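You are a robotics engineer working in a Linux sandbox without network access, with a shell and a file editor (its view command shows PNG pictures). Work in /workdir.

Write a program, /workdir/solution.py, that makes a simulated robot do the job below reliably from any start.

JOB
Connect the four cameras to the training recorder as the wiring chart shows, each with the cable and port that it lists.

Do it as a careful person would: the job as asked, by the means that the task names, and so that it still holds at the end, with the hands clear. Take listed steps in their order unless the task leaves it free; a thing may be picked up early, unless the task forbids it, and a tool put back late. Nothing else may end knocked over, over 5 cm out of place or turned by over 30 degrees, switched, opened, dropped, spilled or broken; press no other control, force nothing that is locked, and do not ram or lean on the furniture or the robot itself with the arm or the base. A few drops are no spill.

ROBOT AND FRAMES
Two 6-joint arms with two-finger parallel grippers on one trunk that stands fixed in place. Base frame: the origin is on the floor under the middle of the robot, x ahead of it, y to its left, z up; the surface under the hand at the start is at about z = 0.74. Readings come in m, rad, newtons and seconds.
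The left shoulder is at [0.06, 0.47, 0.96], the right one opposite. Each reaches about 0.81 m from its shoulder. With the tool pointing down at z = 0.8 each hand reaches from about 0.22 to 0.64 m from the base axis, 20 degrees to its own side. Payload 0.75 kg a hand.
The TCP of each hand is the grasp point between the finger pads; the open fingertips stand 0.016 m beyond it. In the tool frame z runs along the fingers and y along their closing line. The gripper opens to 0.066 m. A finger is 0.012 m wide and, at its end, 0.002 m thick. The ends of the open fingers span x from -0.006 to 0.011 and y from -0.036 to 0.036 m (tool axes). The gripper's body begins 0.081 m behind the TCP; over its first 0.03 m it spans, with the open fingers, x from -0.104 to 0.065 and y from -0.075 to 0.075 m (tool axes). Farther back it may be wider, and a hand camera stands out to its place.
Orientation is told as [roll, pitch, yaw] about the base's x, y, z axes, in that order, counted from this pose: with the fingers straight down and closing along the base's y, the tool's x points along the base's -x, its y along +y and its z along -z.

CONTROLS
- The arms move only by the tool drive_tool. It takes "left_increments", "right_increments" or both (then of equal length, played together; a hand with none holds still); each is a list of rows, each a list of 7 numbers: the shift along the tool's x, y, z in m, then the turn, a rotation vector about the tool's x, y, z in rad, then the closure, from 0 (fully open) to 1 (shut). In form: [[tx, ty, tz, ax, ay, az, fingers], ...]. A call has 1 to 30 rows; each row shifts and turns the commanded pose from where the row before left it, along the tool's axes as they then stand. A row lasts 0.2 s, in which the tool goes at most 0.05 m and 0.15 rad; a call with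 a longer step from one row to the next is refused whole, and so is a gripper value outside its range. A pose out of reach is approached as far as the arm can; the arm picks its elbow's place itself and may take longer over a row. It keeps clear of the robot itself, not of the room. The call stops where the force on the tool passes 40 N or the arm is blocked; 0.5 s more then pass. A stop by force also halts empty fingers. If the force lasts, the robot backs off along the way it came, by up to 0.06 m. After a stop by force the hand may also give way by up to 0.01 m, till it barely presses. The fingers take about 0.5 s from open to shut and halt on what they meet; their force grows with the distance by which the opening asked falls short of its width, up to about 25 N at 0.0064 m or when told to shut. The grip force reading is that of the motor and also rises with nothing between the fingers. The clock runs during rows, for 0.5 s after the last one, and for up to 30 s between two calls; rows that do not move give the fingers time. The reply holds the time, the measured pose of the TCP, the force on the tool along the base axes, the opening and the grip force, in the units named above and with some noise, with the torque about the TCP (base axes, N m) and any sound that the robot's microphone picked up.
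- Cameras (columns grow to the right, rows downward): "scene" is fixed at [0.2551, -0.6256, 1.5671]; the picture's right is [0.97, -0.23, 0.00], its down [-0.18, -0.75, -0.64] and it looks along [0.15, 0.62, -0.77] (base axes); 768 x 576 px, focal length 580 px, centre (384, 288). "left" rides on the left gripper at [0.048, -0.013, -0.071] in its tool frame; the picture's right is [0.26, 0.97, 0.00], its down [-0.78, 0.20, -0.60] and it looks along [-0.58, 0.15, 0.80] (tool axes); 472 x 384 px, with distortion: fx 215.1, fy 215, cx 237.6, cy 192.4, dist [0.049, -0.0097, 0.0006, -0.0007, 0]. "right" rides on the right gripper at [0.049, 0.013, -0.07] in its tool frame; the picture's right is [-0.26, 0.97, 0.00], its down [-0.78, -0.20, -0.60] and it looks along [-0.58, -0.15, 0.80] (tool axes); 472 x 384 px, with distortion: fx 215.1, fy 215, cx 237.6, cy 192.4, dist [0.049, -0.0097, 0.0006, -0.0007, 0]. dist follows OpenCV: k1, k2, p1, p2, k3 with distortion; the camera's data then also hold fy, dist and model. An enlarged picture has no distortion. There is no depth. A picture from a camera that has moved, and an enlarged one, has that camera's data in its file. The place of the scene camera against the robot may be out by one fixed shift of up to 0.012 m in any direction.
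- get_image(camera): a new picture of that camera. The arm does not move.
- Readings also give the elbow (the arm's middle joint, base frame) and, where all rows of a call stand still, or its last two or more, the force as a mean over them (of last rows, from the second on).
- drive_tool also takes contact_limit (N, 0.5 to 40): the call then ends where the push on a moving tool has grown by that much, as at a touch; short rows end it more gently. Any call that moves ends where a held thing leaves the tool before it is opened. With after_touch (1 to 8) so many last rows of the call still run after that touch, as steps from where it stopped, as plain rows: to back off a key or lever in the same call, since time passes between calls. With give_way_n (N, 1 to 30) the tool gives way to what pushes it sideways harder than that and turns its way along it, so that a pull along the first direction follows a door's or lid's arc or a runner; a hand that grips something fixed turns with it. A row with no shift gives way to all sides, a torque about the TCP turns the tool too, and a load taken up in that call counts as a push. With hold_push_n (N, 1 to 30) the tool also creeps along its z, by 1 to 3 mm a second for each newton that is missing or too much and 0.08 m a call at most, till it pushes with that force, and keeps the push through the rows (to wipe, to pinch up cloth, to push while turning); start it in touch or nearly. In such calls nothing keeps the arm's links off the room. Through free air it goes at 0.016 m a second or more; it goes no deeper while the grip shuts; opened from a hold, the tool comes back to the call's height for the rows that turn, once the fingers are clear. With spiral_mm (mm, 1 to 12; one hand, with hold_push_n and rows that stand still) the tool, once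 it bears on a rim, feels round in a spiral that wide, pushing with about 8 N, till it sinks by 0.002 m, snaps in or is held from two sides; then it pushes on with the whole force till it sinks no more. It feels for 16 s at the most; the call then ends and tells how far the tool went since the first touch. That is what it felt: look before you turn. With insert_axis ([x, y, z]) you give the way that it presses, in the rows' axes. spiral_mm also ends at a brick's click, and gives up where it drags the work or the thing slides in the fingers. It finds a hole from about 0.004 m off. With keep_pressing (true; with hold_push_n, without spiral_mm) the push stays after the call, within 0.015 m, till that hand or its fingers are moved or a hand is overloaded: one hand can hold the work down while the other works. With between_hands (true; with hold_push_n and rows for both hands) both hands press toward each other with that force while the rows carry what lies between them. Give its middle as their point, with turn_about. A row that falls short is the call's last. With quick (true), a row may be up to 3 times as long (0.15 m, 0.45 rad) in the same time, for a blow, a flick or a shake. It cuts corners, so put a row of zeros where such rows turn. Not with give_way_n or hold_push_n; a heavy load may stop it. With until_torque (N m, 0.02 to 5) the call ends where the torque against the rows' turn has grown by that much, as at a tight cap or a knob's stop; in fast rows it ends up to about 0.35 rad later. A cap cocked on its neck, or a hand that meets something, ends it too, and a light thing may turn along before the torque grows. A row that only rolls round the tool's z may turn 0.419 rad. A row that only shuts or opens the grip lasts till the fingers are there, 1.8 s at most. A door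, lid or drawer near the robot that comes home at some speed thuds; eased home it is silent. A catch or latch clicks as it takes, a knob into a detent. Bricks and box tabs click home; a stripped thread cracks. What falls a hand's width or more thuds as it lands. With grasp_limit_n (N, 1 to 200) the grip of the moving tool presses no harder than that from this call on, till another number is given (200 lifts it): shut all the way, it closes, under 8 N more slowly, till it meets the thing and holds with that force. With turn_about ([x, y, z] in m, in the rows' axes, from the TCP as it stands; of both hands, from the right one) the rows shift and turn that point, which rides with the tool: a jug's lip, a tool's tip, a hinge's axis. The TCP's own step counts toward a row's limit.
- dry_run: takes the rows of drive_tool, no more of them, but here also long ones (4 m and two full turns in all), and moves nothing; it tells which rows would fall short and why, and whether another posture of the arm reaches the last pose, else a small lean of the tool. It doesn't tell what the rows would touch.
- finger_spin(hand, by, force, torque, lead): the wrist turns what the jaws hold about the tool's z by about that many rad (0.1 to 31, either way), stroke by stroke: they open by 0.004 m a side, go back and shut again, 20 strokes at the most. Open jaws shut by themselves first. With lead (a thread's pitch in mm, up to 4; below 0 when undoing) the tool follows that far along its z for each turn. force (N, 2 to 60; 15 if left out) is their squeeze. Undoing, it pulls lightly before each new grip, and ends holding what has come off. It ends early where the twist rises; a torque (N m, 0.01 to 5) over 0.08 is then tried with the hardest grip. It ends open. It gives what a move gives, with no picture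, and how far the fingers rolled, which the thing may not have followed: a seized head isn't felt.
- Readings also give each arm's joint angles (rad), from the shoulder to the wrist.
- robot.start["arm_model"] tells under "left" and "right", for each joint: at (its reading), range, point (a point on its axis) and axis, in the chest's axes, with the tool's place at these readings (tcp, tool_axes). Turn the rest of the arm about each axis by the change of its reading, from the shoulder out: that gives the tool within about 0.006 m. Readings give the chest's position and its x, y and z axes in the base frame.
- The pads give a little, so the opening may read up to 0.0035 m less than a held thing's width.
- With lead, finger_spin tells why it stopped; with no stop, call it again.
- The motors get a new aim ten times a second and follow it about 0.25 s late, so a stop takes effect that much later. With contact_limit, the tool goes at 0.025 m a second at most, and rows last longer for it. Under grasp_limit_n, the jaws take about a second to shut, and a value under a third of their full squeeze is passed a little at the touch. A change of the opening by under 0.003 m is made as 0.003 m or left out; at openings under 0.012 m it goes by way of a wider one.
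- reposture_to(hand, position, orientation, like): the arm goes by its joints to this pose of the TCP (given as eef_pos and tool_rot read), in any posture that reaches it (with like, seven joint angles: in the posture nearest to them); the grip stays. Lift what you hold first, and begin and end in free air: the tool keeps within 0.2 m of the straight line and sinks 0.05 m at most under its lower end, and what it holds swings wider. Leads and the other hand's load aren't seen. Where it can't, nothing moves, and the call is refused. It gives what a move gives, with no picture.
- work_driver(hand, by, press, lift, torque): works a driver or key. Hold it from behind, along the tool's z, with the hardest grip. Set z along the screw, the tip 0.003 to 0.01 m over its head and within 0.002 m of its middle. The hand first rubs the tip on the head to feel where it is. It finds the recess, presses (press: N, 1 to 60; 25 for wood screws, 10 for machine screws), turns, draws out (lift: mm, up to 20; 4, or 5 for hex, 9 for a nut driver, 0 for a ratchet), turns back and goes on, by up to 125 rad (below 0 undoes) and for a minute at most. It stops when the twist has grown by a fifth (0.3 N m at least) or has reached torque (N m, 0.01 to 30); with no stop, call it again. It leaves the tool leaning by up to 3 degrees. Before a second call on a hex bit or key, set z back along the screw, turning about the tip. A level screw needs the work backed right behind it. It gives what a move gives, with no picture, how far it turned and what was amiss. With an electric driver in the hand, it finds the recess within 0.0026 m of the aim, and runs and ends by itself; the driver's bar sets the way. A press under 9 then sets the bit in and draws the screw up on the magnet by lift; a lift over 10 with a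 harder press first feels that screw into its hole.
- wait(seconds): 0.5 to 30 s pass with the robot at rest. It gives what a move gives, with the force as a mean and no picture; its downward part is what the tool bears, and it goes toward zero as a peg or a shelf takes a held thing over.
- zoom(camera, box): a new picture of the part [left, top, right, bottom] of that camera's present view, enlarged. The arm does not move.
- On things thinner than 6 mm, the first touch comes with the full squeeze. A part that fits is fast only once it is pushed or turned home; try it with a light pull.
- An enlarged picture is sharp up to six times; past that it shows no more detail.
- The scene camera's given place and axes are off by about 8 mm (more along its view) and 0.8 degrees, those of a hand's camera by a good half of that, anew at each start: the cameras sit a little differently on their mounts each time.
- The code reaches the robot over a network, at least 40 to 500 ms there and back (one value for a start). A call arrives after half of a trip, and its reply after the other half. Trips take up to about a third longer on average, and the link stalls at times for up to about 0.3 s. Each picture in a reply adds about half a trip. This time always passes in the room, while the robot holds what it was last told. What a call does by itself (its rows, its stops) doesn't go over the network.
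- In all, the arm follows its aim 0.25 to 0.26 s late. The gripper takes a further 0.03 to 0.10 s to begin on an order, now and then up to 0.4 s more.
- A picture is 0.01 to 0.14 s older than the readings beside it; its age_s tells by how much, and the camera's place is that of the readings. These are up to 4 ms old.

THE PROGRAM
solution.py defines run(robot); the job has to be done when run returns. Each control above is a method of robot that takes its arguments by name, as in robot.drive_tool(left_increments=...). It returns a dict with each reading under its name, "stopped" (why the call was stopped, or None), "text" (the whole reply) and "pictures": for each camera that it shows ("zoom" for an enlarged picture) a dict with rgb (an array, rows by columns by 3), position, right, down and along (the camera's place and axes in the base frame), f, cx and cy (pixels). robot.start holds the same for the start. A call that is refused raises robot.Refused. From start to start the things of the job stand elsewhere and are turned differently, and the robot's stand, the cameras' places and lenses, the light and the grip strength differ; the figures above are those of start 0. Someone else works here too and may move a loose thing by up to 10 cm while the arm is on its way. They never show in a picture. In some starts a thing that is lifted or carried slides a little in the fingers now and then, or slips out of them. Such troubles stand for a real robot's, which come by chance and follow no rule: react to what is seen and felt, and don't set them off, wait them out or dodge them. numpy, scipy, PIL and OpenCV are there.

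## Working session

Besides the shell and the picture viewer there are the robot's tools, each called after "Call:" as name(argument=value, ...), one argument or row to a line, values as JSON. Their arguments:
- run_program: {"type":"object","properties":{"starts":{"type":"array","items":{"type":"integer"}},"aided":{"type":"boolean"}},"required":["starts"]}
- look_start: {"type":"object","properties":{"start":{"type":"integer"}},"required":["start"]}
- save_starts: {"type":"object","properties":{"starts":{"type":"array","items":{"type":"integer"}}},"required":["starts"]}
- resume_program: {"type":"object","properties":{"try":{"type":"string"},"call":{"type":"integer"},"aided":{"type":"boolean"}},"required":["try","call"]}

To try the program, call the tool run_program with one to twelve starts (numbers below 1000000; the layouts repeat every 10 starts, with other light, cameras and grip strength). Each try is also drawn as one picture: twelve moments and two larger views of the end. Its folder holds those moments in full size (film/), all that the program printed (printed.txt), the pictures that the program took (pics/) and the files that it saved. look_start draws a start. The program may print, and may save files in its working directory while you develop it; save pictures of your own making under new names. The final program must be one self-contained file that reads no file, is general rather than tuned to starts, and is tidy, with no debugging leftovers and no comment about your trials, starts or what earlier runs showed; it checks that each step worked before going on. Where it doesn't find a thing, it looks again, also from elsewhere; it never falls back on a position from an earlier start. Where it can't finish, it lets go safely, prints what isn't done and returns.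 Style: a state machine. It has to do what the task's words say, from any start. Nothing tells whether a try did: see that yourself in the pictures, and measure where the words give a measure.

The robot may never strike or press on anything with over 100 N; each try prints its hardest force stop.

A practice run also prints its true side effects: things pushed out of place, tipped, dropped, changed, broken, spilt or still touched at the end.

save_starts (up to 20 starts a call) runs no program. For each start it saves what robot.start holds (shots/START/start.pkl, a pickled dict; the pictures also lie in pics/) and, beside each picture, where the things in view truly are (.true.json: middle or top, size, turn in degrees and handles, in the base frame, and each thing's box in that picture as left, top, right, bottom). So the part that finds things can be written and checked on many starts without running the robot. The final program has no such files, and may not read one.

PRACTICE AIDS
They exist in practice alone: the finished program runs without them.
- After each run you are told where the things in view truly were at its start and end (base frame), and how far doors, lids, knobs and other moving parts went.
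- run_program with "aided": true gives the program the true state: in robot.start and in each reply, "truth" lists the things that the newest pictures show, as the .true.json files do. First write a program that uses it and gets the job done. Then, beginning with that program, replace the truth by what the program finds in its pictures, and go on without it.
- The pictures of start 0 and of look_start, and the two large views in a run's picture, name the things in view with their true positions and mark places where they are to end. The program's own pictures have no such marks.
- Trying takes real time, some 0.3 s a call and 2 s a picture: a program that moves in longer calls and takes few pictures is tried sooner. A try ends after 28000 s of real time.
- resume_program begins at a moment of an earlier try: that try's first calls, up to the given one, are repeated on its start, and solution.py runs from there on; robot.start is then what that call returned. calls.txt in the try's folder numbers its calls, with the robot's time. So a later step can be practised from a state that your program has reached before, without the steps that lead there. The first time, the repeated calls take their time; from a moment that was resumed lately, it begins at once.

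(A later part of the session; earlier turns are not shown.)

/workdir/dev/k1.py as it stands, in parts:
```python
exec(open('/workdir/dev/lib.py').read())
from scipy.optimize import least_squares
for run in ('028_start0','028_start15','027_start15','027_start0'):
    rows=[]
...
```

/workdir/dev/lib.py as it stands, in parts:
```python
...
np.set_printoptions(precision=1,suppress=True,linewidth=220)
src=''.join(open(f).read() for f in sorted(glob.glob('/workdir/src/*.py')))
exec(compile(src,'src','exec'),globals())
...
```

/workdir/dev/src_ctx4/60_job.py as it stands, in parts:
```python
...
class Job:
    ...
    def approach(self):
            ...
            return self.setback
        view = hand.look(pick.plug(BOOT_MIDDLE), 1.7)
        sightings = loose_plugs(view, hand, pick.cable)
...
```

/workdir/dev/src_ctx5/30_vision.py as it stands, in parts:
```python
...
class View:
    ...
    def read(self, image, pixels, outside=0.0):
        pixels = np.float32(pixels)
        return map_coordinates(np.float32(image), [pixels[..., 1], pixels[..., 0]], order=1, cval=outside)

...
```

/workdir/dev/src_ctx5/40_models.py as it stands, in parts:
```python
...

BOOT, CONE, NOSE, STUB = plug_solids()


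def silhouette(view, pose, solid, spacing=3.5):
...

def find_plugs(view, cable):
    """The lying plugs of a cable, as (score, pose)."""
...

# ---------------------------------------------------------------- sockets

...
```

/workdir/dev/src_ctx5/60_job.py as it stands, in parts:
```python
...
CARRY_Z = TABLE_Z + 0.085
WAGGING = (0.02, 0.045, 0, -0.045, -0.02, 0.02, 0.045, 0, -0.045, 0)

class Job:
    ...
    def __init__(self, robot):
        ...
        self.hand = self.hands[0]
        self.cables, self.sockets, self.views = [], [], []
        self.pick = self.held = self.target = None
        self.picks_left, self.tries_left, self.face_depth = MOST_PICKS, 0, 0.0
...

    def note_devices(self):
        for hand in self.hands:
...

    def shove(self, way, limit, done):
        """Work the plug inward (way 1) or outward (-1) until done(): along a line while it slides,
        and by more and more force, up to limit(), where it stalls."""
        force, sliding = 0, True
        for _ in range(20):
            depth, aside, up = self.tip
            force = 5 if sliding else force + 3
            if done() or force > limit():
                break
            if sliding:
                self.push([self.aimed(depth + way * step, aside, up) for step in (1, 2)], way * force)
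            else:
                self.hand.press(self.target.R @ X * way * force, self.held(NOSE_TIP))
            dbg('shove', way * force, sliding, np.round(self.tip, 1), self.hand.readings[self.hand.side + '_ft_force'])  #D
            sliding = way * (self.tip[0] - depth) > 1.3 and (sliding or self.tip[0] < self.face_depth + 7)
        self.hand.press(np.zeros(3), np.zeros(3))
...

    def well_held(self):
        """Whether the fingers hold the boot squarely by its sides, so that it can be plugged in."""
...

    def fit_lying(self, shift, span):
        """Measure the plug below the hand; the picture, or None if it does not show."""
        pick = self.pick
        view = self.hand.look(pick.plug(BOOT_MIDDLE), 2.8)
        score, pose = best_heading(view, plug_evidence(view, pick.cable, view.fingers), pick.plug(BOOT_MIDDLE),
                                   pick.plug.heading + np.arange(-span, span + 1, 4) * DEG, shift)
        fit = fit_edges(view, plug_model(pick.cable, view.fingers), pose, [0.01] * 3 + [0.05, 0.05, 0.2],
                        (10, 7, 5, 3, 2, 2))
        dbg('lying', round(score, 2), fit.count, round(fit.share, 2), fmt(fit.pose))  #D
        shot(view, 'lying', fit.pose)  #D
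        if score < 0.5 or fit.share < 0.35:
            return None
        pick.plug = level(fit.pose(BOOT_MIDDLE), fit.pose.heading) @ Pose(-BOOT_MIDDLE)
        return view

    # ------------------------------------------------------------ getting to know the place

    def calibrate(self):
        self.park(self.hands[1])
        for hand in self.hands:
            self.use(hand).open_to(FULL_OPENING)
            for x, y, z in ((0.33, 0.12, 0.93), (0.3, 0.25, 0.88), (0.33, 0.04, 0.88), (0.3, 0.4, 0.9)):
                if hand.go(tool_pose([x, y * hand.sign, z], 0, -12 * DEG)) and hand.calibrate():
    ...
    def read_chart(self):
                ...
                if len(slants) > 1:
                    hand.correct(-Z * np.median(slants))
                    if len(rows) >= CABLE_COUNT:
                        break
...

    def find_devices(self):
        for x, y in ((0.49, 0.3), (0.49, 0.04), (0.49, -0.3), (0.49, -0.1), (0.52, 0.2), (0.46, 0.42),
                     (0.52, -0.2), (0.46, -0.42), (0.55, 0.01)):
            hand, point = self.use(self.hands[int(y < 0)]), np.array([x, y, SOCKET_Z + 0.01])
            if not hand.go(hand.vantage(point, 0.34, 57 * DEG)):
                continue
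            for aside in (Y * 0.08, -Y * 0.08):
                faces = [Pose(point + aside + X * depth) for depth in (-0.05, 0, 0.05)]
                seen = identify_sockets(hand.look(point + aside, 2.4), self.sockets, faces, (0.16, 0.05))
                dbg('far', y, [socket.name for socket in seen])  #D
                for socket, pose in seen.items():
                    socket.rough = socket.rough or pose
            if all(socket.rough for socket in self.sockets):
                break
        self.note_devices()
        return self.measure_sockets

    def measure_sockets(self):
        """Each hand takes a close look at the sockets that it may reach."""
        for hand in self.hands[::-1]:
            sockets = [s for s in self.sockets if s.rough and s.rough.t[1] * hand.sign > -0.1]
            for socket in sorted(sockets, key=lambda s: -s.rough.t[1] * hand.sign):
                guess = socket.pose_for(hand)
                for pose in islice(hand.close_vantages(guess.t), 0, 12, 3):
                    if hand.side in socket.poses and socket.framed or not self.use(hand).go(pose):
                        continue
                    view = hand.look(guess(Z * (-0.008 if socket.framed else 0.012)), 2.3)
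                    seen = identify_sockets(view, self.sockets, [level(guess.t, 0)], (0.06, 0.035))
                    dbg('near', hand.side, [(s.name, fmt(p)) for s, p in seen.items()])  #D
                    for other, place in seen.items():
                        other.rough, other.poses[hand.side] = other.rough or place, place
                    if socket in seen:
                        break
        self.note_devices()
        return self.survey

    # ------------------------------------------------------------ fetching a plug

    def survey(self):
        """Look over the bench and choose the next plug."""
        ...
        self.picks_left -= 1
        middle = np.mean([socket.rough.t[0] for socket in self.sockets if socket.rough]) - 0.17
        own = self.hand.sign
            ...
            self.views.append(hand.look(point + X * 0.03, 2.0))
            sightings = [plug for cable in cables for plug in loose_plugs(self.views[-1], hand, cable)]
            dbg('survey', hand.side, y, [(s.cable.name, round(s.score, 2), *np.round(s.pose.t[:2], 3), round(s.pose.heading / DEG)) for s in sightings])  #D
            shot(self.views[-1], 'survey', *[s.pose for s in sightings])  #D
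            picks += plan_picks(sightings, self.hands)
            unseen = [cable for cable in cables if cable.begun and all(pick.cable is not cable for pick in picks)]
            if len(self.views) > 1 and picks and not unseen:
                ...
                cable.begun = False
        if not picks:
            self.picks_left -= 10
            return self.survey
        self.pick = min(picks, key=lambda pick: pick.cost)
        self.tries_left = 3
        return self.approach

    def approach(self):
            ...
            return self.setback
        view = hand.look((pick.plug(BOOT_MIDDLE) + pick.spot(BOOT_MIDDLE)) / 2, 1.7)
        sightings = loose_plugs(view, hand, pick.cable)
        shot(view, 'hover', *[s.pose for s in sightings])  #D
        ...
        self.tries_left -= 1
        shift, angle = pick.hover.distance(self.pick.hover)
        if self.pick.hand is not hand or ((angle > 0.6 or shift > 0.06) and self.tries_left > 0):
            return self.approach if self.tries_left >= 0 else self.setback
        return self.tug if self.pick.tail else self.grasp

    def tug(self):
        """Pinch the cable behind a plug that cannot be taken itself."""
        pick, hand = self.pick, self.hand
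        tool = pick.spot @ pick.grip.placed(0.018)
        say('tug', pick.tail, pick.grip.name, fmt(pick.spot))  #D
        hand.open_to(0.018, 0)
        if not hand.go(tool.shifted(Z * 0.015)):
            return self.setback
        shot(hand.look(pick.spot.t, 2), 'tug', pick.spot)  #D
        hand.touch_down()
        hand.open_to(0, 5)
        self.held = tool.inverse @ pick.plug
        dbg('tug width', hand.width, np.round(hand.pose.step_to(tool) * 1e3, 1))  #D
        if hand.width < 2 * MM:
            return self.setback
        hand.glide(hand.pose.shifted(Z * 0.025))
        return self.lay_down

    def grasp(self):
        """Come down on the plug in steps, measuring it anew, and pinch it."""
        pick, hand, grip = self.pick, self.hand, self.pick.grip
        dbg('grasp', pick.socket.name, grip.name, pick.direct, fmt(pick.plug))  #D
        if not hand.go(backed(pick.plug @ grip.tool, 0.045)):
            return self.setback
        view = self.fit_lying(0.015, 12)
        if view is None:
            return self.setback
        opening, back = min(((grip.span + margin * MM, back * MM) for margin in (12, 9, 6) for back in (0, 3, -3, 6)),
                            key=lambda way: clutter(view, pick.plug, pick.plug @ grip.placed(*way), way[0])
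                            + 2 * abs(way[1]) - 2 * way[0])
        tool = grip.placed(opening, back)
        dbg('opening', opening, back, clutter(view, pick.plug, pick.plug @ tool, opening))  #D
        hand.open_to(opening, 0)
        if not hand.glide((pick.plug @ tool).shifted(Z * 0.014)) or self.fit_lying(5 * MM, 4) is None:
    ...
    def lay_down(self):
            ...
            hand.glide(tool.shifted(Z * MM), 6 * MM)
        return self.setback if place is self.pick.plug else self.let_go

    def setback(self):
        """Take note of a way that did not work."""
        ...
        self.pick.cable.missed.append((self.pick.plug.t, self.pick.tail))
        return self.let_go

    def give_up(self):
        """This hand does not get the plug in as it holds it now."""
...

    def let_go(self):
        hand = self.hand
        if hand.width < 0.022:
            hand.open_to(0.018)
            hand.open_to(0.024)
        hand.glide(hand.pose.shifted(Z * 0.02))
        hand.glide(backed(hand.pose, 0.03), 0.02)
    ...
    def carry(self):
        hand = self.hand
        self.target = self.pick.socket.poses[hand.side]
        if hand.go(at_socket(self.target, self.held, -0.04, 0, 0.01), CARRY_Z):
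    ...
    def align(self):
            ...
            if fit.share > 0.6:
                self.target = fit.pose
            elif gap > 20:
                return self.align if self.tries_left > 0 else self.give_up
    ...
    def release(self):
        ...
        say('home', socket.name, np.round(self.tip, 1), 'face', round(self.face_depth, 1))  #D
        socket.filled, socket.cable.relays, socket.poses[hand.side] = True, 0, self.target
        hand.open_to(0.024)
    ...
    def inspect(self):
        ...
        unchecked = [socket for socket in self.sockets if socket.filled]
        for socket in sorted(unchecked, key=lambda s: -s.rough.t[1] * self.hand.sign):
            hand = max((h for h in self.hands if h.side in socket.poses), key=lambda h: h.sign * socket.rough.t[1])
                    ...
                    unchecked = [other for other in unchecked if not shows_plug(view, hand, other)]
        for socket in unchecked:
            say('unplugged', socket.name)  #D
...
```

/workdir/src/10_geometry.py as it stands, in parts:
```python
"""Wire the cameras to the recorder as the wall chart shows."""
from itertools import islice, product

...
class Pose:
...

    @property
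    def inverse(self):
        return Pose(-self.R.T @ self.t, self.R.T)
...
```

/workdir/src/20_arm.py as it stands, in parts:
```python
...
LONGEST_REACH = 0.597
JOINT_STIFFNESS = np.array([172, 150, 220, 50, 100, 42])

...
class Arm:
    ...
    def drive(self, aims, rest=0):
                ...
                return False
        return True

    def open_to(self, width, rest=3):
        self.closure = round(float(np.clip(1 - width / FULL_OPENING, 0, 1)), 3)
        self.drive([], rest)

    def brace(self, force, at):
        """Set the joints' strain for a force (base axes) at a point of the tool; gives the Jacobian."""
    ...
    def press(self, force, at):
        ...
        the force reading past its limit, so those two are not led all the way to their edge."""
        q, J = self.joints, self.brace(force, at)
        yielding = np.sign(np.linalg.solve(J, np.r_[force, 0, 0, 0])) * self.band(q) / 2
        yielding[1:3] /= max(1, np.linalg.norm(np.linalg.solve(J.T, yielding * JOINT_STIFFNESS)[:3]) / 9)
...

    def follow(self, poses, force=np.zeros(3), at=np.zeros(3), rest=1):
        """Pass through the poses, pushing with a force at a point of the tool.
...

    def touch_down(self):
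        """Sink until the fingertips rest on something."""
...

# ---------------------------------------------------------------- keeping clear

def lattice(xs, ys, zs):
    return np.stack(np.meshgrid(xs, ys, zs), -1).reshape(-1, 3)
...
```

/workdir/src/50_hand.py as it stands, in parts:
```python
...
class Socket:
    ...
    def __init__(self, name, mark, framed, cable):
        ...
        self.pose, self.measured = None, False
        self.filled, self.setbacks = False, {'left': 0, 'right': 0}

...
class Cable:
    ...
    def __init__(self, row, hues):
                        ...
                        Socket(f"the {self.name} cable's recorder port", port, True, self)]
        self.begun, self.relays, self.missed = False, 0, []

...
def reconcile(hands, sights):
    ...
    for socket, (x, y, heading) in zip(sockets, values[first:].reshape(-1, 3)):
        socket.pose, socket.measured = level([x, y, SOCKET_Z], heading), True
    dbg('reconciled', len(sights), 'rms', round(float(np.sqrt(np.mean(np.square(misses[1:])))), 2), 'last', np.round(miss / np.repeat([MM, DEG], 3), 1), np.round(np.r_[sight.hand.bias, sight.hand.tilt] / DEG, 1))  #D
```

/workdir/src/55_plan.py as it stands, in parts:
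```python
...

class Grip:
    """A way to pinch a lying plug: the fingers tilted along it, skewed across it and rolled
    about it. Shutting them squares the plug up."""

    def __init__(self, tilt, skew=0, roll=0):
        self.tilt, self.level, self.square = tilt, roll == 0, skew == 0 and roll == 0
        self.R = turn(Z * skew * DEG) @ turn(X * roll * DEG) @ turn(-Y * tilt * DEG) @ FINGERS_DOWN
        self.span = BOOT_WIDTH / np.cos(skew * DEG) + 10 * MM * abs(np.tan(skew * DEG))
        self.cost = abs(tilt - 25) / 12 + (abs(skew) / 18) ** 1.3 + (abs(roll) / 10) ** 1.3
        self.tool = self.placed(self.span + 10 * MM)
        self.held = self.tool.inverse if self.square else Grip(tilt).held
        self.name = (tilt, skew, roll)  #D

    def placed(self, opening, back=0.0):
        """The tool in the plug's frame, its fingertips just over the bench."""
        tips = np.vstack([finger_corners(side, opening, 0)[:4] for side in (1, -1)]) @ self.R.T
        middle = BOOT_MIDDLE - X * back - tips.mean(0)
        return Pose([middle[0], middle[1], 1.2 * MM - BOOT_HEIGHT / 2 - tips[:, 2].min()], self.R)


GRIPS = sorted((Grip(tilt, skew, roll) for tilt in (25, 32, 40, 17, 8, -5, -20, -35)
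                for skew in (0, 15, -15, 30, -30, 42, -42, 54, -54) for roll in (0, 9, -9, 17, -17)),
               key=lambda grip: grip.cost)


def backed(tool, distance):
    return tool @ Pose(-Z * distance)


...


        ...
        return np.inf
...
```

```bash
cd /workdir && cat > dev/ed.py <<'E'
def sub(f,a,b,n=1):
    f='/workdir/src/'+f
    s=open(f).read(); assert s.count(a)>=1,(f,a)
    if n==1: assert s.count(a)==1,(f,a,s.count(a))
    open(f,'w').write(s.replace(a,b))
def cut(f,a,b,new):
    f='/workdir/src/'+f
    s=open(f).read(); assert s.count(a)==1,(f,a,s.count(a)); i=s.index(a); j=s.index(b,i+1) if b else len(s)
    open(f,'w').write(s[:i]+new+s[j:])
A,V,M,H,P,J='20_arm.py','30_vision.py','40_models.py','50_hand.py','55_plan.py','60_job.py'
E
python3 - <<'E'
exec(open('/workdir/dev/ed.py').read())
sub(A,"[172, 150, 220, 50, 100, 42]","[172, 200, 270, 50, 100, 42]")
cut(A,"    def brace(","    def follow(",'''    def relax(self):
        """Stop pushing: aim each joint at the middle of its band."""
        q, self.strain = self.joints, np.zeros(6)
        self.drive([self.aim_for(q + self.upper_edge - self.band(q) / 2)], 1)

''')
sub(A,"        self.brace(force, at)\n        for pose","        tool, J = self.chain.forward(path[0])\n        self.strain = J.T @ np.r_[force, np.cross(tool.R @ at, force)] / JOINT_STIFFNESS\n        for pose")
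cut(A,"    def touch_down","\n\n# ---------------------------------------------------------------- keeping","")
sub(A,"        return True\n\n\n\n# ---","        return True\n\n\n# ---")

cut(M,"def find_plugs(","# ---------------------------------------------------------------- sockets",'''def trace_cable(view, evidence, plug, length):
    """Poses on the cable behind a lying plug, a centimetre apart and facing the way to the plug."""
    poses = [plug @ Pose(-X * (BOOT_LENGTH + CONE_LENGTH))]
    while len(poses) <= length:
        ways = [(poses[-1] @ level([0, 0, 0], bend), bend) for bend in np.arange(-32, 33, 4) * DEG]
        score, way = max(((view.read(evidence, view.project(way(FEELER)), -1).mean() - 0.2 * abs(bend), way)
                          for way, bend in ways), key=lambda match: match[0])
        if score < -0.1:
            break
        poses.append(way @ Pose(-X * 0.01))
    return poses


def find_cable(view, cable, spot, reach):
    """The pose of a stretch of cable within reach to either side of a spot, or None."""
    evidence, stretch = plug_evidence(view, cable, view.fingers), (FEELER + X * 0.013) * [1, 1.5, 1]
    ways = [(spot @ level(Y * aside, bend), 10 * abs(aside) + 0.2 * abs(bend))
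            for aside in np.arange(-reach, reach, 0.7 * MM) for bend in np.arange(-24, 25, 6) * DEG]
    score, way = max(((view.read(evidence, view.project(way(stretch)), -1).mean() - doubt, way)
                      for way, doubt in ways), key=lambda match: match[0])
    return way if score > 0.3 else None


def find_plugs(view, cable):
    """The lying plugs of a cable, as (score, pose)."""
    evidence = plug_evidence(view, cable, view.fingers)
    coloured = cv2.morphologyEx(np.uint8(evidence > 0), cv2.MORPH_CLOSE, np.ones((3, 3)))
    thickness = cv2.distanceTransform(coloured, cv2.DIST_L2, 5)
    peaks = np.argwhere((thickness > 2.5) & (thickness >= cv2.dilate(thickness, np.ones((7, 7)))))
    tried, plugs = [], []
    for row, column in sorted(peaks, key=lambda peak: -thickness[tuple(peak)]):
        middle = view.hit([column, row], Z * LYING_Z, Z)
        if not 4.2 * MM < thickness[row, column] / view.scale(middle) < 13 * MM or len(tried) > 9:
            continue
        if all(np.linalg.norm(middle - other) > 13 * MM for other in tried):
            tried.append(middle)
            _, rough = best_heading(view, evidence, middle, np.arange(0, 360, 20) * DEG, 7 * MM)
            for heading in (rough.heading, rough.heading + np.pi):
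                score, pose = best_heading(view, evidence, rough(BOOT_MIDDLE), heading + np.arange(-12, 13, 4) * DEG, 5 * MM)
                plugs.append((score - 0.04 * (5 - len(trace_cable(view, evidence, pose, 4))), pose))
    plugs.sort(key=lambda plug: -plug[0])
    return [(score, pose) for k, (score, pose) in enumerate(plugs) if score > 0.5
            and all(np.linalg.norm(pose(BOOT_MIDDLE) - other(BOOT_MIDDLE)) > 12 * MM for _, other in plugs[:k])]


''')
sub(M,"BOOT, CONE, NOSE, STUB = plug_solids()\n","BOOT, CONE, NOSE, STUB = plug_solids()\nFEELER = lattice(np.arange(-24, 0, 2), [-1.5, 0, 1.5], [0]) * MM\n")
sub(V,"return map_coordinates(np.float32(image),","return map_coordinates(np.asarray(image, np.float32),")

cut(P,"class Grip:","def backed(",'''class Grip:
    """A way to pinch a lying plug or cable: the fingers tilted along it, skewed across it and rolled
    about it. Shutting them squares it up."""

    def __init__(self, tilt, skew=0, roll=0, best_tilt=25):
        self.tilt, self.level, self.square = tilt, roll == 0, skew == 0 and roll == 0
        self.R = turn(Z * skew * DEG) @ turn(X * roll * DEG) @ turn(-Y * tilt * DEG) @ FINGERS_DOWN
        self.span = BOOT_WIDTH / np.cos(skew * DEG) + 10 * MM * abs(np.tan(skew * DEG))
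        self.cost = abs(tilt - best_tilt) / 12 + (abs(skew) / 18) ** 1.3 + (abs(roll) / 10) ** 1.3
        self.tool = self.placed(self.span + 10 * MM)
        self.held = self.tool.inverse if self.square else Grip(tilt).held
        self.name = (tilt, skew, roll)  #D

    def placed(self, opening, back=0.0):
        """The tool in the plug's frame, its fingertips just over the bench."""
        tips = np.vstack([finger_corners(side, opening, 0)[:4] for side in (1, -1)]) @ self.R.T
        middle = BOOT_MIDDLE - X * back - tips.mean(0)
        return Pose([middle[0], middle[1], 1.2 * MM - BOOT_HEIGHT / 2 - tips[:, 2].min()], self.R)

    def fitted(self, view, others, plug):
        """The opening and the place along the plug that keep the fingertips clearest of other things:
        the share of their way that is covered, the opening, and how far back from the boot's middle."""
        ways = []
        for margin, back in product((12 * MM, 9 * MM, 6 * MM), (0, 3 * MM, -3 * MM, 6 * MM)):
            opening = self.span + margin
            sweep = lattice(np.linspace(-6.5, 6.5, 7) * MM, np.linspace(-1, 1, 25) * (opening / 2 + 3.5 * MM), [0]) @ self.R.T
            covered = view.read(others, view.project(plug(sweep * [1, 1, 0] + BOOT_MIDDLE - [back, 0, 2 * MM]))).mean()
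            ways.append((covered + 3 * abs(back) - 3 * margin, covered, opening, back))
        return min(ways)[1:]


PLUG_GRIPS = sorted((Grip(*angles) for angles in product(
    (25, 32, 40, 17, 8, -5, -20, -35), (0, 15, -15, 30, -30, 42, -42, 54, -54), (0, 9, -9, 17, -17))),
    key=lambda grip: grip.cost)
CABLE_GRIPS = sorted((Grip(*angles, 8) for angles in product((8, 25, -12, -30), (0, 25, -25), (0, 12, -12))),
                     key=lambda grip: grip.cost)


''')
sub(P,"for grip in GRIPS if grip.square}","for grip in PLUG_GRIPS if grip.square}")
cut(P,"def clutter(","class Sighting",'''def other_things(view, cable, plug):
    """Where the picture shows cables, other than the plug (or the stretch of cable) at that pose."""
    own = grow(view.mask(*(plug(solid) for solid in (BOOT, CONE, NOSE, STUB))), 1 + 0.7 * MM * view.scale(plug.t))
    return np.float32(view.coloured & ~(own & grow(cable.pixels(view), 2)))


''')
cut(P,"def loose_plugs(","def lying_about",'''def loose_plugs(view, cable):
    plugs = find_plugs(view, cable)
    for socket in cable.sockets:
        if socket.filled:
            seated = view.hit(view.project(socket.pose(BOOT_MIDDLE)), Z * LYING_Z, Z)
            doubt = 0.008 + 0.035 * np.linalg.norm(seated - view.camera.t)
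            plugs = [(score, plug) for score, plug in plugs if np.linalg.norm(plug(BOOT_MIDDLE) - seated) > doubt]
    plugs = plugs[:len(cable.open_sockets)]
    return [Sighting(cable, view, score, pose, plugs[1 - k][1] if len(plugs) > 1 else None)
            for k, (score, pose) in enumerate(plugs)]


def shows_plug(view, socket):
    """Whether the picture shows the cable's plug standing in the socket."""
    if not view.inside(view.project(socket.pose(BOOT))).all():
        return False
    score = match_plug(view, plug_evidence(view, socket.cable, view.fingers), socket.pose, 0.006)[0]
    dbg('shows', socket.name, round(score, 2))  #D
    return score > 0.5


class Pick:
    """A plan to take a plug for a socket: by its boot, or by its cable so many centimetres behind it (tail).
    Unless the plan is direct, the plug is only moved to a better place."""

    def __init__(self, sighting, socket, hand, grip, spot, tail, covered, insertion=None):
        self.socket, self.hand, self.grip, self.spot, self.tail = socket, hand, grip, spot, tail
        self.plug, self.cable, self.direct = sighting.pose, sighting.cable, insertion is not None
        self.hover = backed(spot @ grip.tool, HOVER)
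        self.cost = grip.cost + (insertion if self.direct else 3 + 2 * self.cable.relays) + (tail and 4 + tail / 4)
        self.cost += 4 * sum(way == tail and np.linalg.norm(place - self.plug.t) < 0.03
                             for place, way in self.cable.missed)
        self.cost += 30 * covered + 8 * max(0, 0.85 - sighting.score) + sum(socket.setbacks.values())
        self.cost += 12 * np.linalg.norm(socket.pose.t - self.plug.t)
        self.cost -= 50 * (self.plug.t[0] + (sighting.mate or self.plug).t[0]) + 30 * self.cable.begun
        other, = (s for s in self.cable.sockets if s is not socket)
        if sighting.mate and other.pose:
            mate_on_left = self.plug.inverse(sighting.mate.t)[1] > 0
            self.cost += 5 * (mate_on_left != (other.pose.t[1] > socket.pose.t[1]))


def plan_picks(sighting, hands):
    """All ways to go on with a plug."""
    picks, view, cable = [], sighting.view, sighting.cable
    trail = trace_cable(view, plug_evidence(view, cable, view.fingers), sighting.pose, 20)
    spots = {tail: trail[tail] @ Pose(-BOOT_MIDDLE) for tail in (1, 3, 5, 7, 9, 12, 15, 18) if tail < len(trail) - 1}
    ways = {socket: inserters(socket, hands) for socket in cable.open_sockets}
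    for tail, spot in {0: sighting.pose, **spots}.items():
        others = other_things(view, cable, spot)
        for hand in hands:
            grips = (grip for grip in (CABLE_GRIPS if tail else PLUG_GRIPS) if can_take(hand, spot, grip))
            for grip in islice(grips, 1 if tail else 12):
                covered = grip.fitted(view, others, spot)[0]
                for socket in filter(ways.get, ways):
                    picks.append(Pick(sighting, socket, hand, grip, spot, tail, covered))
                    picks += [Pick(sighting, socket, hand, grip, spot, tail, covered, cost - square.cost)
                              for (inserter, square), cost in ways[socket].items()
                              if inserter is hand and square.tilt == grip.tilt and grip.level and not tail]
    return picks


''')

sub(J,"        self.cables, self.sockets, self.views = [], [], []\n","        self.cables, self.sockets, self.sights, self.views = [], [], [], []\n        self.lookouts = list(LOOKOUTS)\n")
sub(J,"WAGGING = (","LOOKOUTS = ((0.49, 0.3), (0.49, 0.04), (0.49, -0.3), (0.49, -0.1), (0.52, 0.2), (0.46, 0.42),\n            (0.52, -0.2), (0.46, -0.42), (0.55, 0.01))\nWAGGING = (")
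cut(J,"    def note_devices","    @property\n    def tip",'''    def note_sockets(self, view, seen, shift, angle):
        """Add what a picture shows of the sockets, to within so much (m, rad), to what is known."""
        for socket, pose in seen.items():
            socket.pose = socket.pose or pose
            self.sights.append(Sight(self.hand, view, socket, pose, shift, angle))
        if seen:
            reconcile(self.hands, self.sights)
        for hand in self.hands:
            hand.obstacles = [STAND] + [box for socket in self.sockets if socket.pose for box in socket.boxes]

''')
sub(H,"        socket.pose, socket.measured = level([x, y, SOCKET_Z], heading), True","        socket.pose = level([x, y, SOCKET_Z], heading)")
cut(J,"    def shove(","    def well_held",'''    def shove(self, way, limit, done):
        """Wag the plug inward (way 1) or outward (-1) until done(), with more force, up to limit(), where it stalls."""
        force = 5
        for _ in range(20):
            if done() or force > limit():
                break
            depth, aside, up = self.tip
            self.push([self.aimed(depth + way * 0.45 * (k + 1), aside, up) @ Pose(R=turn(Z * wag * 0.6))
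                       for k, wag in enumerate(WAGGING[:5] + (0,))], way * force)
            dbg('shove', way * force, np.round(self.tip, 1), np.round(self.target.step_to(self.hand.pose @ self.held)[3:] / DEG, 1), self.hand.readings[self.hand.side + '_ft_force'])  #D
            force += 1 if way * (self.tip[0] - depth) > 1.6 else 4
        self.hand.relax()
        return done()

''')
cut(J,"    def fit_lying(","    # ------------------------------------------------------------ getting",'''    def fit_lying(self, shift, span):
        """Measure the plug below the hand, which may rest on other cables; the picture, or None if it does not show."""
        pick = self.pick
        view = self.hand.look(pick.plug(BOOT_MIDDLE), 2.8)
        evidence, model, fits = plug_evidence(view, pick.cable, view.fingers), plug_model(pick.cable, view.fingers), []
        for rise, pitch in ((0, 0), (7, 0), (7, 0.25), (7, -0.25), (16, 0), (16, 0.3), (-7, 0)):
            middle = view.hit(view.project(pick.plug(BOOT_MIDDLE)), pick.plug.t + Z * rise * MM, Z)
            score, pose = best_heading(view, evidence, middle, pick.plug.heading + np.arange(-span, span + 1, 4) * DEG, shift)
            pose = pose @ Pose(BOOT_MIDDLE, turn(Y * pitch)) @ Pose(-BOOT_MIDDLE)
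            if score > 0.45:
                fits.append(fit_edges(view, model, pose, [0.01] * 3 + [0.08, 0.08, 0.2], (10, 7, 5, 3, 2, 2)))
            if fits and fits[-1].share > 0.7:
                break
        fit = max(fits, key=lambda fit: fit.count, default=Fit(pick.plug))
        dbg('lying', round(score, 2), len(fits), fit.count, round(fit.share, 2), fmt(fit.pose))  #D
        shot(view, 'lying', fit.pose)  #D
        if fit.share < 0.35:
            return None
        pick.plug = level(fit.pose(BOOT_MIDDLE), fit.pose.heading) @ Pose(-BOOT_MIDDLE)
        return view

''')
sub(J,"                    hand.correct(-Z * np.median(slants))\n","                    tool, J = hand.chain.forward(hand.joints)\n                    hand.bias[5] -= np.median(slants) * (J[3:, 5] @ tool.R[:, 2])\n")
cut(J,"    def find_devices(","    # ------------------------------------------------------------ fetching",'''    def find_devices(self):
        """Look along the bench until every socket has shown."""
        while self.lookouts and not all(socket.pose for socket in self.sockets):
            point = np.array([*self.lookouts.pop(0), SOCKET_Z + 0.01])
            hand = self.use(self.hands[int(point[1] < 0)])
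            if not hand.go(hand.vantage(point, 0.34, 57 * DEG)):
                continue
            for aside in (Y * 0.08, -Y * 0.08):
                view = hand.look(point + aside, 2.4)
                faces = [Pose(point + aside + X * depth) for depth in (-0.05, 0, 0.05)]
                seen = identify_sockets(view, self.sockets, faces, (0.16, 0.05))
                dbg('far', point[1], [socket.name for socket in seen])  #D
                self.note_sockets(view, seen, 12 * MM, 4 * DEG)
        return self.measure_sockets

    def measure_sockets(self):
        """Each hand looks closely, from two sides, at the cameras' sockets and the recorder's ports on its side."""
        wanted = [socket for socket in self.sockets if socket.pose and not socket.measured]
        for hand in self.hands[::-1]:
            looked = set()
            for socket in sorted(wanted, key=lambda s: -s.pose.t[1] * hand.sign):
                for wish in (20, -20) if socket.pose.t[1] * hand.sign > -0.1 else ():
                    for pose in islice(hand.close_vantages(socket.pose.t, wish * hand.sign), 0, 9, 3):
                        if (socket, wish) in looked or not self.use(hand).go(pose):
                            continue
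                        view = hand.look(socket.pose(Z * (-0.008 if socket.framed else 0.012)), 2.3)
                        seen = identify_sockets(view, self.sockets, [socket.pose], (0.06, 0.035))
                        dbg('near', hand.side, [(s.name, fmt(p)) for s, p in seen.items()])  #D
                        self.note_sockets(view, seen, 0.7 * MM, 0.6 * DEG)
                        for other in seen:
                            other.measured = True
                            looked.add((other, wish))
        dbg('sockets', [(s.name, fmt(s.pose)) for s in self.sockets if s.pose])  #D
        for socket in self.sockets:
            socket.pose = socket.pose if socket.measured else None
        self.sights = [sight for sight in self.sights if sight.socket.measured]
        return self.find_devices if self.lookouts and not all(s.measured for s in self.sockets) else self.survey

''')
sub(J,"socket.rough.t[0] for socket in self.sockets if socket.rough","socket.pose.t[0] for socket in self.sockets if socket.pose")
sub(J,"loose_plugs(self.views[-1], hand, cable)]","loose_plugs(self.views[-1], cable)]")
sub(J,"            picks += plan_picks(sightings, self.hands)\n","            picks += [pick for sighting in sightings for pick in plan_picks(sighting, self.hands)]\n")
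sub(J,"        self.tries_left = 3\n        return self.approach","        self.tries_left = 3\n        return self.tug if self.pick.tail else self.approach")
cut(J,"        sightings = loose_plugs(view, hand, pick.cable)","        if not picks:\n            return self.setback",'''        sightings = [s for s in loose_plugs(view, pick.cable) if np.linalg.norm(s.pose.t - pick.plug.t) < 0.12]
        shot(view, 'hover', *[s.pose for s in sightings])  #D
        picks = [other for sighting in sightings for other in plan_picks(sighting, self.hands)]
''')
sub(J,"hand.look((pick.plug(BOOT_MIDDLE) + pick.spot(BOOT_MIDDLE)) / 2, 1.7)","hand.look(pick.plug(BOOT_MIDDLE), 1.7)")
cut(J,"        shift, angle = pick.hover.distance","    def grasp(",'''        shift, angle = pick.hover.distance(self.pick.hover)
        if self.pick.tail:
            return self.tug
        if self.pick.hand is not hand or ((angle > 0.6 or shift > 0.06) and self.tries_left > 0):
            return self.approach if self.tries_left >= 0 else self.setback
        return self.grasp

    def tug(self):
        """Pinch the cable behind a plug that cannot be taken itself, and draw the plug out along it."""
        pick, hand = self.pick, self.use(self.pick.hand)
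        say('tug', pick.socket.name, hand.side, pick.tail, pick.grip.name, np.round(pick.plug.t[:2], 3), fmt(pick.spot), round(pick.cost, 1))  #D
        spot, grip = pick.spot @ Pose(BOOT_MIDDLE), Pose(-BOOT_MIDDLE) @ pick.grip.placed(0.02)
        for height, reach in ((0.05, 0.015), (0.018, 0.007)):
            hand.open_to(0.02 if height < 0.03 else FULL_OPENING, 0)
            if not hand.go((spot @ grip).shifted(Z * height)):
                return self.setback
            view = hand.look(spot.t, 2.4)
            spot = find_cable(view, pick.cable, spot, reach)
            shot(view, 'tug', *[spot @ Pose(-BOOT_MIDDLE)] if spot else [])  #D
            if spot is None:
                return self.setback
        tool = spot @ grip
        hand.place(tool.shifted(Z * 0.011), 1.5 * MM, 2)
        hand.place(tool.shifted(-Z * 2 * MM), 2 * MM, 2)
        hand.open_to(0, 5)
        dbg('tug width', hand.width, np.round(hand.pose.step_to(tool) * 1e3, 1))  #D
        if not 1.5 * MM < hand.width < 9 * MM:
            return self.setback
        self.held = tool.inverse @ spot @ Pose(X * (BOOT_LENGTH + CONE_LENGTH + pick.tail * 0.01))
        way = [tool.shifted(Z * 0.008 - spot.R[:, 0] * back) for back in np.arange(0, 0.081, 0.01)]
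        hand.move(list(takewhile(hand.can, way)) or way[:1])
        pick.plug = level((hand.pose @ self.held).t, spot.heading)
        return self.lay_down

''')
sub('10_geometry.py',"islice, product","islice, product, takewhile")
cut(J,"        opening, back = min(","        hand.open_to(opening, 0)",'''        covered, opening, back = grip.fitted(view, other_things(view, pick.cable, pick.plug), pick.plug)
        tool = grip.placed(opening, back)
        dbg('opening', opening, back, covered)  #D
''')
sub(J,"self.target = self.pick.socket.poses[hand.side]","self.target = self.pick.socket.pose")
sub(J,"                self.target = fit.pose\n","                self.note_sockets(view, {socket: fit.pose}, 0.4 * MM, 10 * DEG)\n                self.target = Pose(self.sights[-1].pose.t, socket.pose.R)\n")
sub(J,"socket.filled, socket.cable.relays, socket.poses[hand.side] = True, 0, self.target","socket.filled, socket.cable.relays = True, 0")
cut(J,"        for socket in sorted(unchecked","        for socket in unchecked:",'''        for socket in sorted(unchecked, key=lambda s: -s.pose.t[1] * self.hand.sign):
            hand = self.hands[int(socket.pose.t[1] < 0)]
            for pose in islice(hand.close_vantages(socket.pose.t), 0, 12, 3):
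                if socket in unchecked and self.use(hand).go(pose):
                    hand.open_to(FULL_OPENING)
                    view = hand.look(socket.pose(BOOT_MIDDLE), 2.0)
                    shot(view, 'inspect', socket.pose)  #D
                    unchecked = [other for other in unchecked if not shows_plug(view, other)]
''')
E
sed -i 's/            job.note_devices()\n//' dev/logwrap.py; sed -i '/job.note_devices()/d' dev/logwrap.py; grep -n "GRIPS\|press(\|touch_down\|clutter" src/*.py | cut -c1-140; dev/build.sh; python3 -m pyflakes solution.py 2>&1 | head
```

```text
src/55_plan.py:38:PLUG_GRIPS = sorted((Grip(*angles) for angles in product(
src/55_plan.py:41:CABLE_GRIPS = sorted((Grip(*angles, 8) for angles in product((8, 25, -12, -30), (0, 25, -25), (0, 12, -12))),
src/55_plan.py:67:             for hand in hands for grip in PLUG_GRIPS if grip.square}
src/55_plan.py:138:            grips = (grip for grip in (CABLE_GRIPS if tail else PLUG_GRIPS) if can_take(hand, spot, grip))
python3.13: No module named pyflakes
```

```bash
cd /workdir && python3 - <<'E'
exec(open('/workdir/dev/ed.py').read())
sub(P,"        self.hover = backed(spot @ grip.tool, HOVER)\n","        self.origin, self.hover = self.plug.t, backed(spot @ grip.tool, HOVER)\n")
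sub(P,"self.cable.missed","self.cable.tried")
sub(H,"self.begun, self.relays, self.missed","self.begun, self.relays, self.tried")
cut(J,"    def setback(","    def give_up(","")
sub(J,"        return self.setback if place is self.pick.plug else self.let_go","        return self.let_go")
sub(J,"self.setback","self.let_go",0)
sub(J,"self.let_gos","self.setbacks",0) if 'self.let_gos' in open('src/60_job.py').read() else 0
sub(J,'''    def let_go(self):
        hand = self.hand
''','''    def let_go(self):
        """Leave the plug; a way that has left it where it was will not be the first choice again."""
        hand = self.hand
        say('let go')  #D
        self.pick.cable.tried.append((self.pick.origin, self.pick.tail))
''')
E
grep -n "setback" src/*.py | cut -c1-150
cat > dev/t1.py <<'E'
exec(open('/workdir/dev/lib.py').read())
import time
run='028_start0'
V,H=views(run); V={i:(s,f) for i,s,f in V}
old=snap(run)
hands=list(H.values())
cables=old.cables
for c in cables:
    c.tried=[]
    for s in c.sockets:
        p=list(s.poses.values()); s.pose=level([*np.mean([q.t[:2] for q in p],0),SOCKET_Z],0); s.measured=True
for h in hands: h.obstacles=[STAND]+[b for c in cables for s in c.sockets for b in s.boxes]
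for i in map(int,sys.argv[1:]):
    v=V[i][1]()
    if i>400:
        for c in cables:
            for s in c.sockets: s.filled= c.name in('red','purple') or c.name=='orange' and not s.framed
    t=time.time(); S=[p for c in cables for p in loose_plugs(v,c)]; t1=time.time()
    picks=[p for s in S for p in plan_picks(s,hands)]
    print(i,[(s.cable.name,round(s.score,2),round(s.pose.t[0],3),round(s.pose.t[1],3),round(s.pose.heading/DEG)) for s in S].__repr__().replace('np.float64',''),round(t1-t,1),round(time.time()-t1,1),len(picks))
    for p in sorted(picks,key=lambda p:p.cost)[:3]: print('   ',p.socket.name,p.hand.side,p.grip.name,p.tail,p.direct,(p.plug.t[:2]*1e3).round(),round(p.cost,1))
E
python3 dev/t1.py 46 48 411 415 418 2>&1 | cut -c1-330 | head -30
```

```text
src/50_hand.py:109:        self.filled, self.setbacks = False, {'left': 0, 'right': 0}
src/55_plan.py:61:            + 2 * socket.setbacks[hand.side])
src/55_plan.py:120:        self.cost += 30 * covered + 8 * max(0, 0.85 - sighting.score) + sum(socket.setbacks.values())
src/60_job.py:327:        self.pick.socket.setbacks[self.hand.side] += 1
46 [('purple', 0.82, (0.305), (-0.057), 92), ('purple', 0.78, (0.255), (-0.059), 92), ('orange', 0.95, (0.398), (0.083), -92), ('orange', 0.94, (0.438), (0.1), -96), ('green', 0.8, (0.355), (-0.055), 84), ('red', 0.96, (0.258), (0.135), -108), ('red', 0.94, (0.302), (0.107), -108)] 0.2 0.7 435
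    the orange cable's camera left (8, 0, 0) 0 False [398.  83.] -33.0
    the orange cable's camera left (25, 15, 9) 0 False [398.  83.] -32.8
    the green cable's recorder port right (40, 0, 0) 0 True [355. -55.] -32.7
48 [('purple', 0.92, (0.262), (-0.055), 92), ('purple', 0.92, (0.311), (-0.052), 92), ('green', 0.93, (0.41), (-0.052), 88), ('green', 0.92, (0.36), (-0.05), 88)] 0.1 0.4 334
    the green cable's recorder port right (32, 0, 0) 0 True [410. -52.] -36.2
    the green cable's recorder port right (25, 0, 0) 0 True [410. -52.] -35.6
    the green cable's recorder port right (32, 15, 0) 0 True [410. -52.] -35.5
411 [('orange', 0.76, (0.455), (-0.076), -48), ('green', 0.64, (0.4), (-0.041), 84), ('green', 0.64, (0.352), (-0.036), 84)] 0.2 0.3 208
    the orange cable's recorder port right (25, 30, 0) 0 True [455. -76.] -39.8
    the orange cable's recorder port right (25, 42, 0) 0 True [455. -76.] -39.8
    the orange cable's recorder port right (32, 30, 0) 0 True [455. -76.] -39.2
415 [('green', 0.64, (0.394), (-0.031), 84)] 0.3 0.1 80
    the green cable's recorder port right (32, 0, 0) 0 True [394. -31.] -33.5
    the green cable's recorder port right (32, 15, 0) 0 True [394. -31.] -32.7
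    the green cable's recorder port right (25, 0, 0) 0 True [394. -31.] -32.6
418 [('orange', 0.76, (0.455), (-0.067), -48), ('green', 0.75, (0.399), (-0.029), 88)] 0.2 0.2 114
    the orange cable's recorder port right (25, 30, 0) 0 True [455. -67.] -37.3
    the green cable's recorder port right (32, 0, 0) 0 True [399. -29.] -36.9
    the orange cable's recorder port right (32, 30, 0) 0 True [455. -67.] -36.7
```

```bash
cd /workdir && echo "TIME_CAP=1100" > dev/cap.py && dev/build.sh dev/cap.py
```

```text
(no output)
```

Call:
run_program(
  starts=[0,15],
)

```text
start 0: the program ran to its end; ended at 1123 s after 693 calls; force stops 1, the hardest at 49 N; side effects: none; picture: runs/029_start0/film.png
truly, at the start (base frame, m): red network cable middle [0.344, 0.314, 0.743]; red plug middle [0.255, 0.158, 0.745], turned 163.0 degrees; red plug middle [0.3, 0.13, 0.745], turned 163.0 degrees; green network cable middle [0.372, -0.231, 0.743]; green plug middle [0.349, -0.048, 0.745], turned -2.0 degrees; green plug middle [0.397, -0.049, 0.745], turned -2.0 degrees; orange network cable middle [0.412, 0.3, 0.745]; orange plug middle [0.391, 0.109, 0.745], turned 179.0 degrees; orange plug middle [0.431, 0.128, 0.745], turned 174.0 degrees; purple network cable middle [0.288, -0.235, 0.743]; purple plug middle [0.254, -0.055, 0.745], turned 4.0 degrees; purple plug middle [0.302, -0.051, 0.745], turned 4.0 degrees
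truly, at the end (base frame, m): red network cable middle [0.303, 0.134, 0.755]; red plug middle [0.457, -0.058, 0.772], turned -90.0 degrees; red plug middle [0.455, 0.329, 0.772], turned -88.0 degrees; green network cable middle [0.373, -0.238, 0.743]; green plug middle [0.352, -0.052, 0.745], turned -4.0 degrees; green plug middle [0.394, -0.06, 0.745], turned 5.0 degrees; orange network cable middle [0.324, -0.024, 0.755]; orange plug middle [0.457, -0.093, 0.772], turned -92.0 degrees; orange plug middle [0.455, -0.162, 0.757], turned -148.0 degrees; purple network cable middle [0.288, -0.235, 0.743]; purple plug middle [0.3, -0.052, 0.745], turned 5.0 degrees
Not done: the purple cable's camera is not connected.
Not done: the purple cable's recorder port is not connected.
Not done: the orange cable's camera is not connected.
Not done: the green cable's camera is not connected.
Not done: the green cable's recorder port is not connected.

start 15: the program ran to its end; ended at 827 s after 384 calls; force stops 18, the hardest at 57 N; side effects: none; picture: runs/029_start15/film.png
truly, at the start (base frame, m): red network cable middle [0.364, 0.34, 0.743]; red plug middle [0.297, 0.169, 0.745], turned 166.0 degrees; red plug middle [0.344, 0.157, 0.745], turned 166.0 degrees; green network cable middle [0.455, -0.222, 0.743]; green plug middle [0.439, -0.039, 0.745], turned -3.0 degrees; green plug middle [0.487, -0.041, 0.745], turned -3.0 degrees; orange network cable middle [0.447, 0.273, 0.743]; orange plug middle [0.401, 0.094, 0.745], turned 173.0 degrees; orange plug middle [0.448, 0.088, 0.745], turned 173.0 degrees; purple network cable middle [0.325, -0.27, 0.743]; purple plug middle [0.35, -0.088, 0.745], turned -16.0 degrees; purple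 plug middle [0.397, -0.101, 0.745], turned -16.0 degrees
truly, at the end (base frame, m): red network cable middle [0.364, 0.34, 0.743]; red plug middle [0.297, 0.169, 0.745], turned 166.0 degrees; red plug middle [0.344, 0.157, 0.745], turned 166.0 degrees; green network cable middle [0.296, -0.131, 0.744]; green plug middle [0.403, 0.018, 0.746], turned 164.0 degrees; green plug middle [0.274, 0.072, 0.746], turned 176.0 degrees; orange network cable middle [0.447, 0.273, 0.743]; orange plug middle [0.401, 0.094, 0.745], turned 173.0 degrees; orange plug middle [0.448, 0.088, 0.745], turned 173.0 degrees; purple network cable middle [0.296, -0.28, 0.743]; purple plug middle [0.328, -0.113, 0.745], turned -24.0 degrees; purple plug middle [0.35, -0.097, 0.745], turned -16.0 degrees; teal t-shirt middle [0.371, -0.736, 0.786], its own corners (two of the hem, then the upper outer ends) [[0.414, -0.638, 0.742], [0.395, -0.67, 0.741], [0.331, -0.64, 0.771], [0.346, -0.64, 0.744]], the middle of its top edge [0.35, -0.795, 0.819], 12% lying open
Not done: the purple cable's camera is not connected.
Not done: the purple cable's recorder port is not connected.
Not done: the orange cable's camera is not connected.
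Not done: the orange cable's recorder port is not connected.
Not done: the green cable's camera is not connected.
Not done: the green cable's recorder port is not connected.
Not done: the red cable's camera is not connected.
Not done: the red cable's recorder port is not connected.
```

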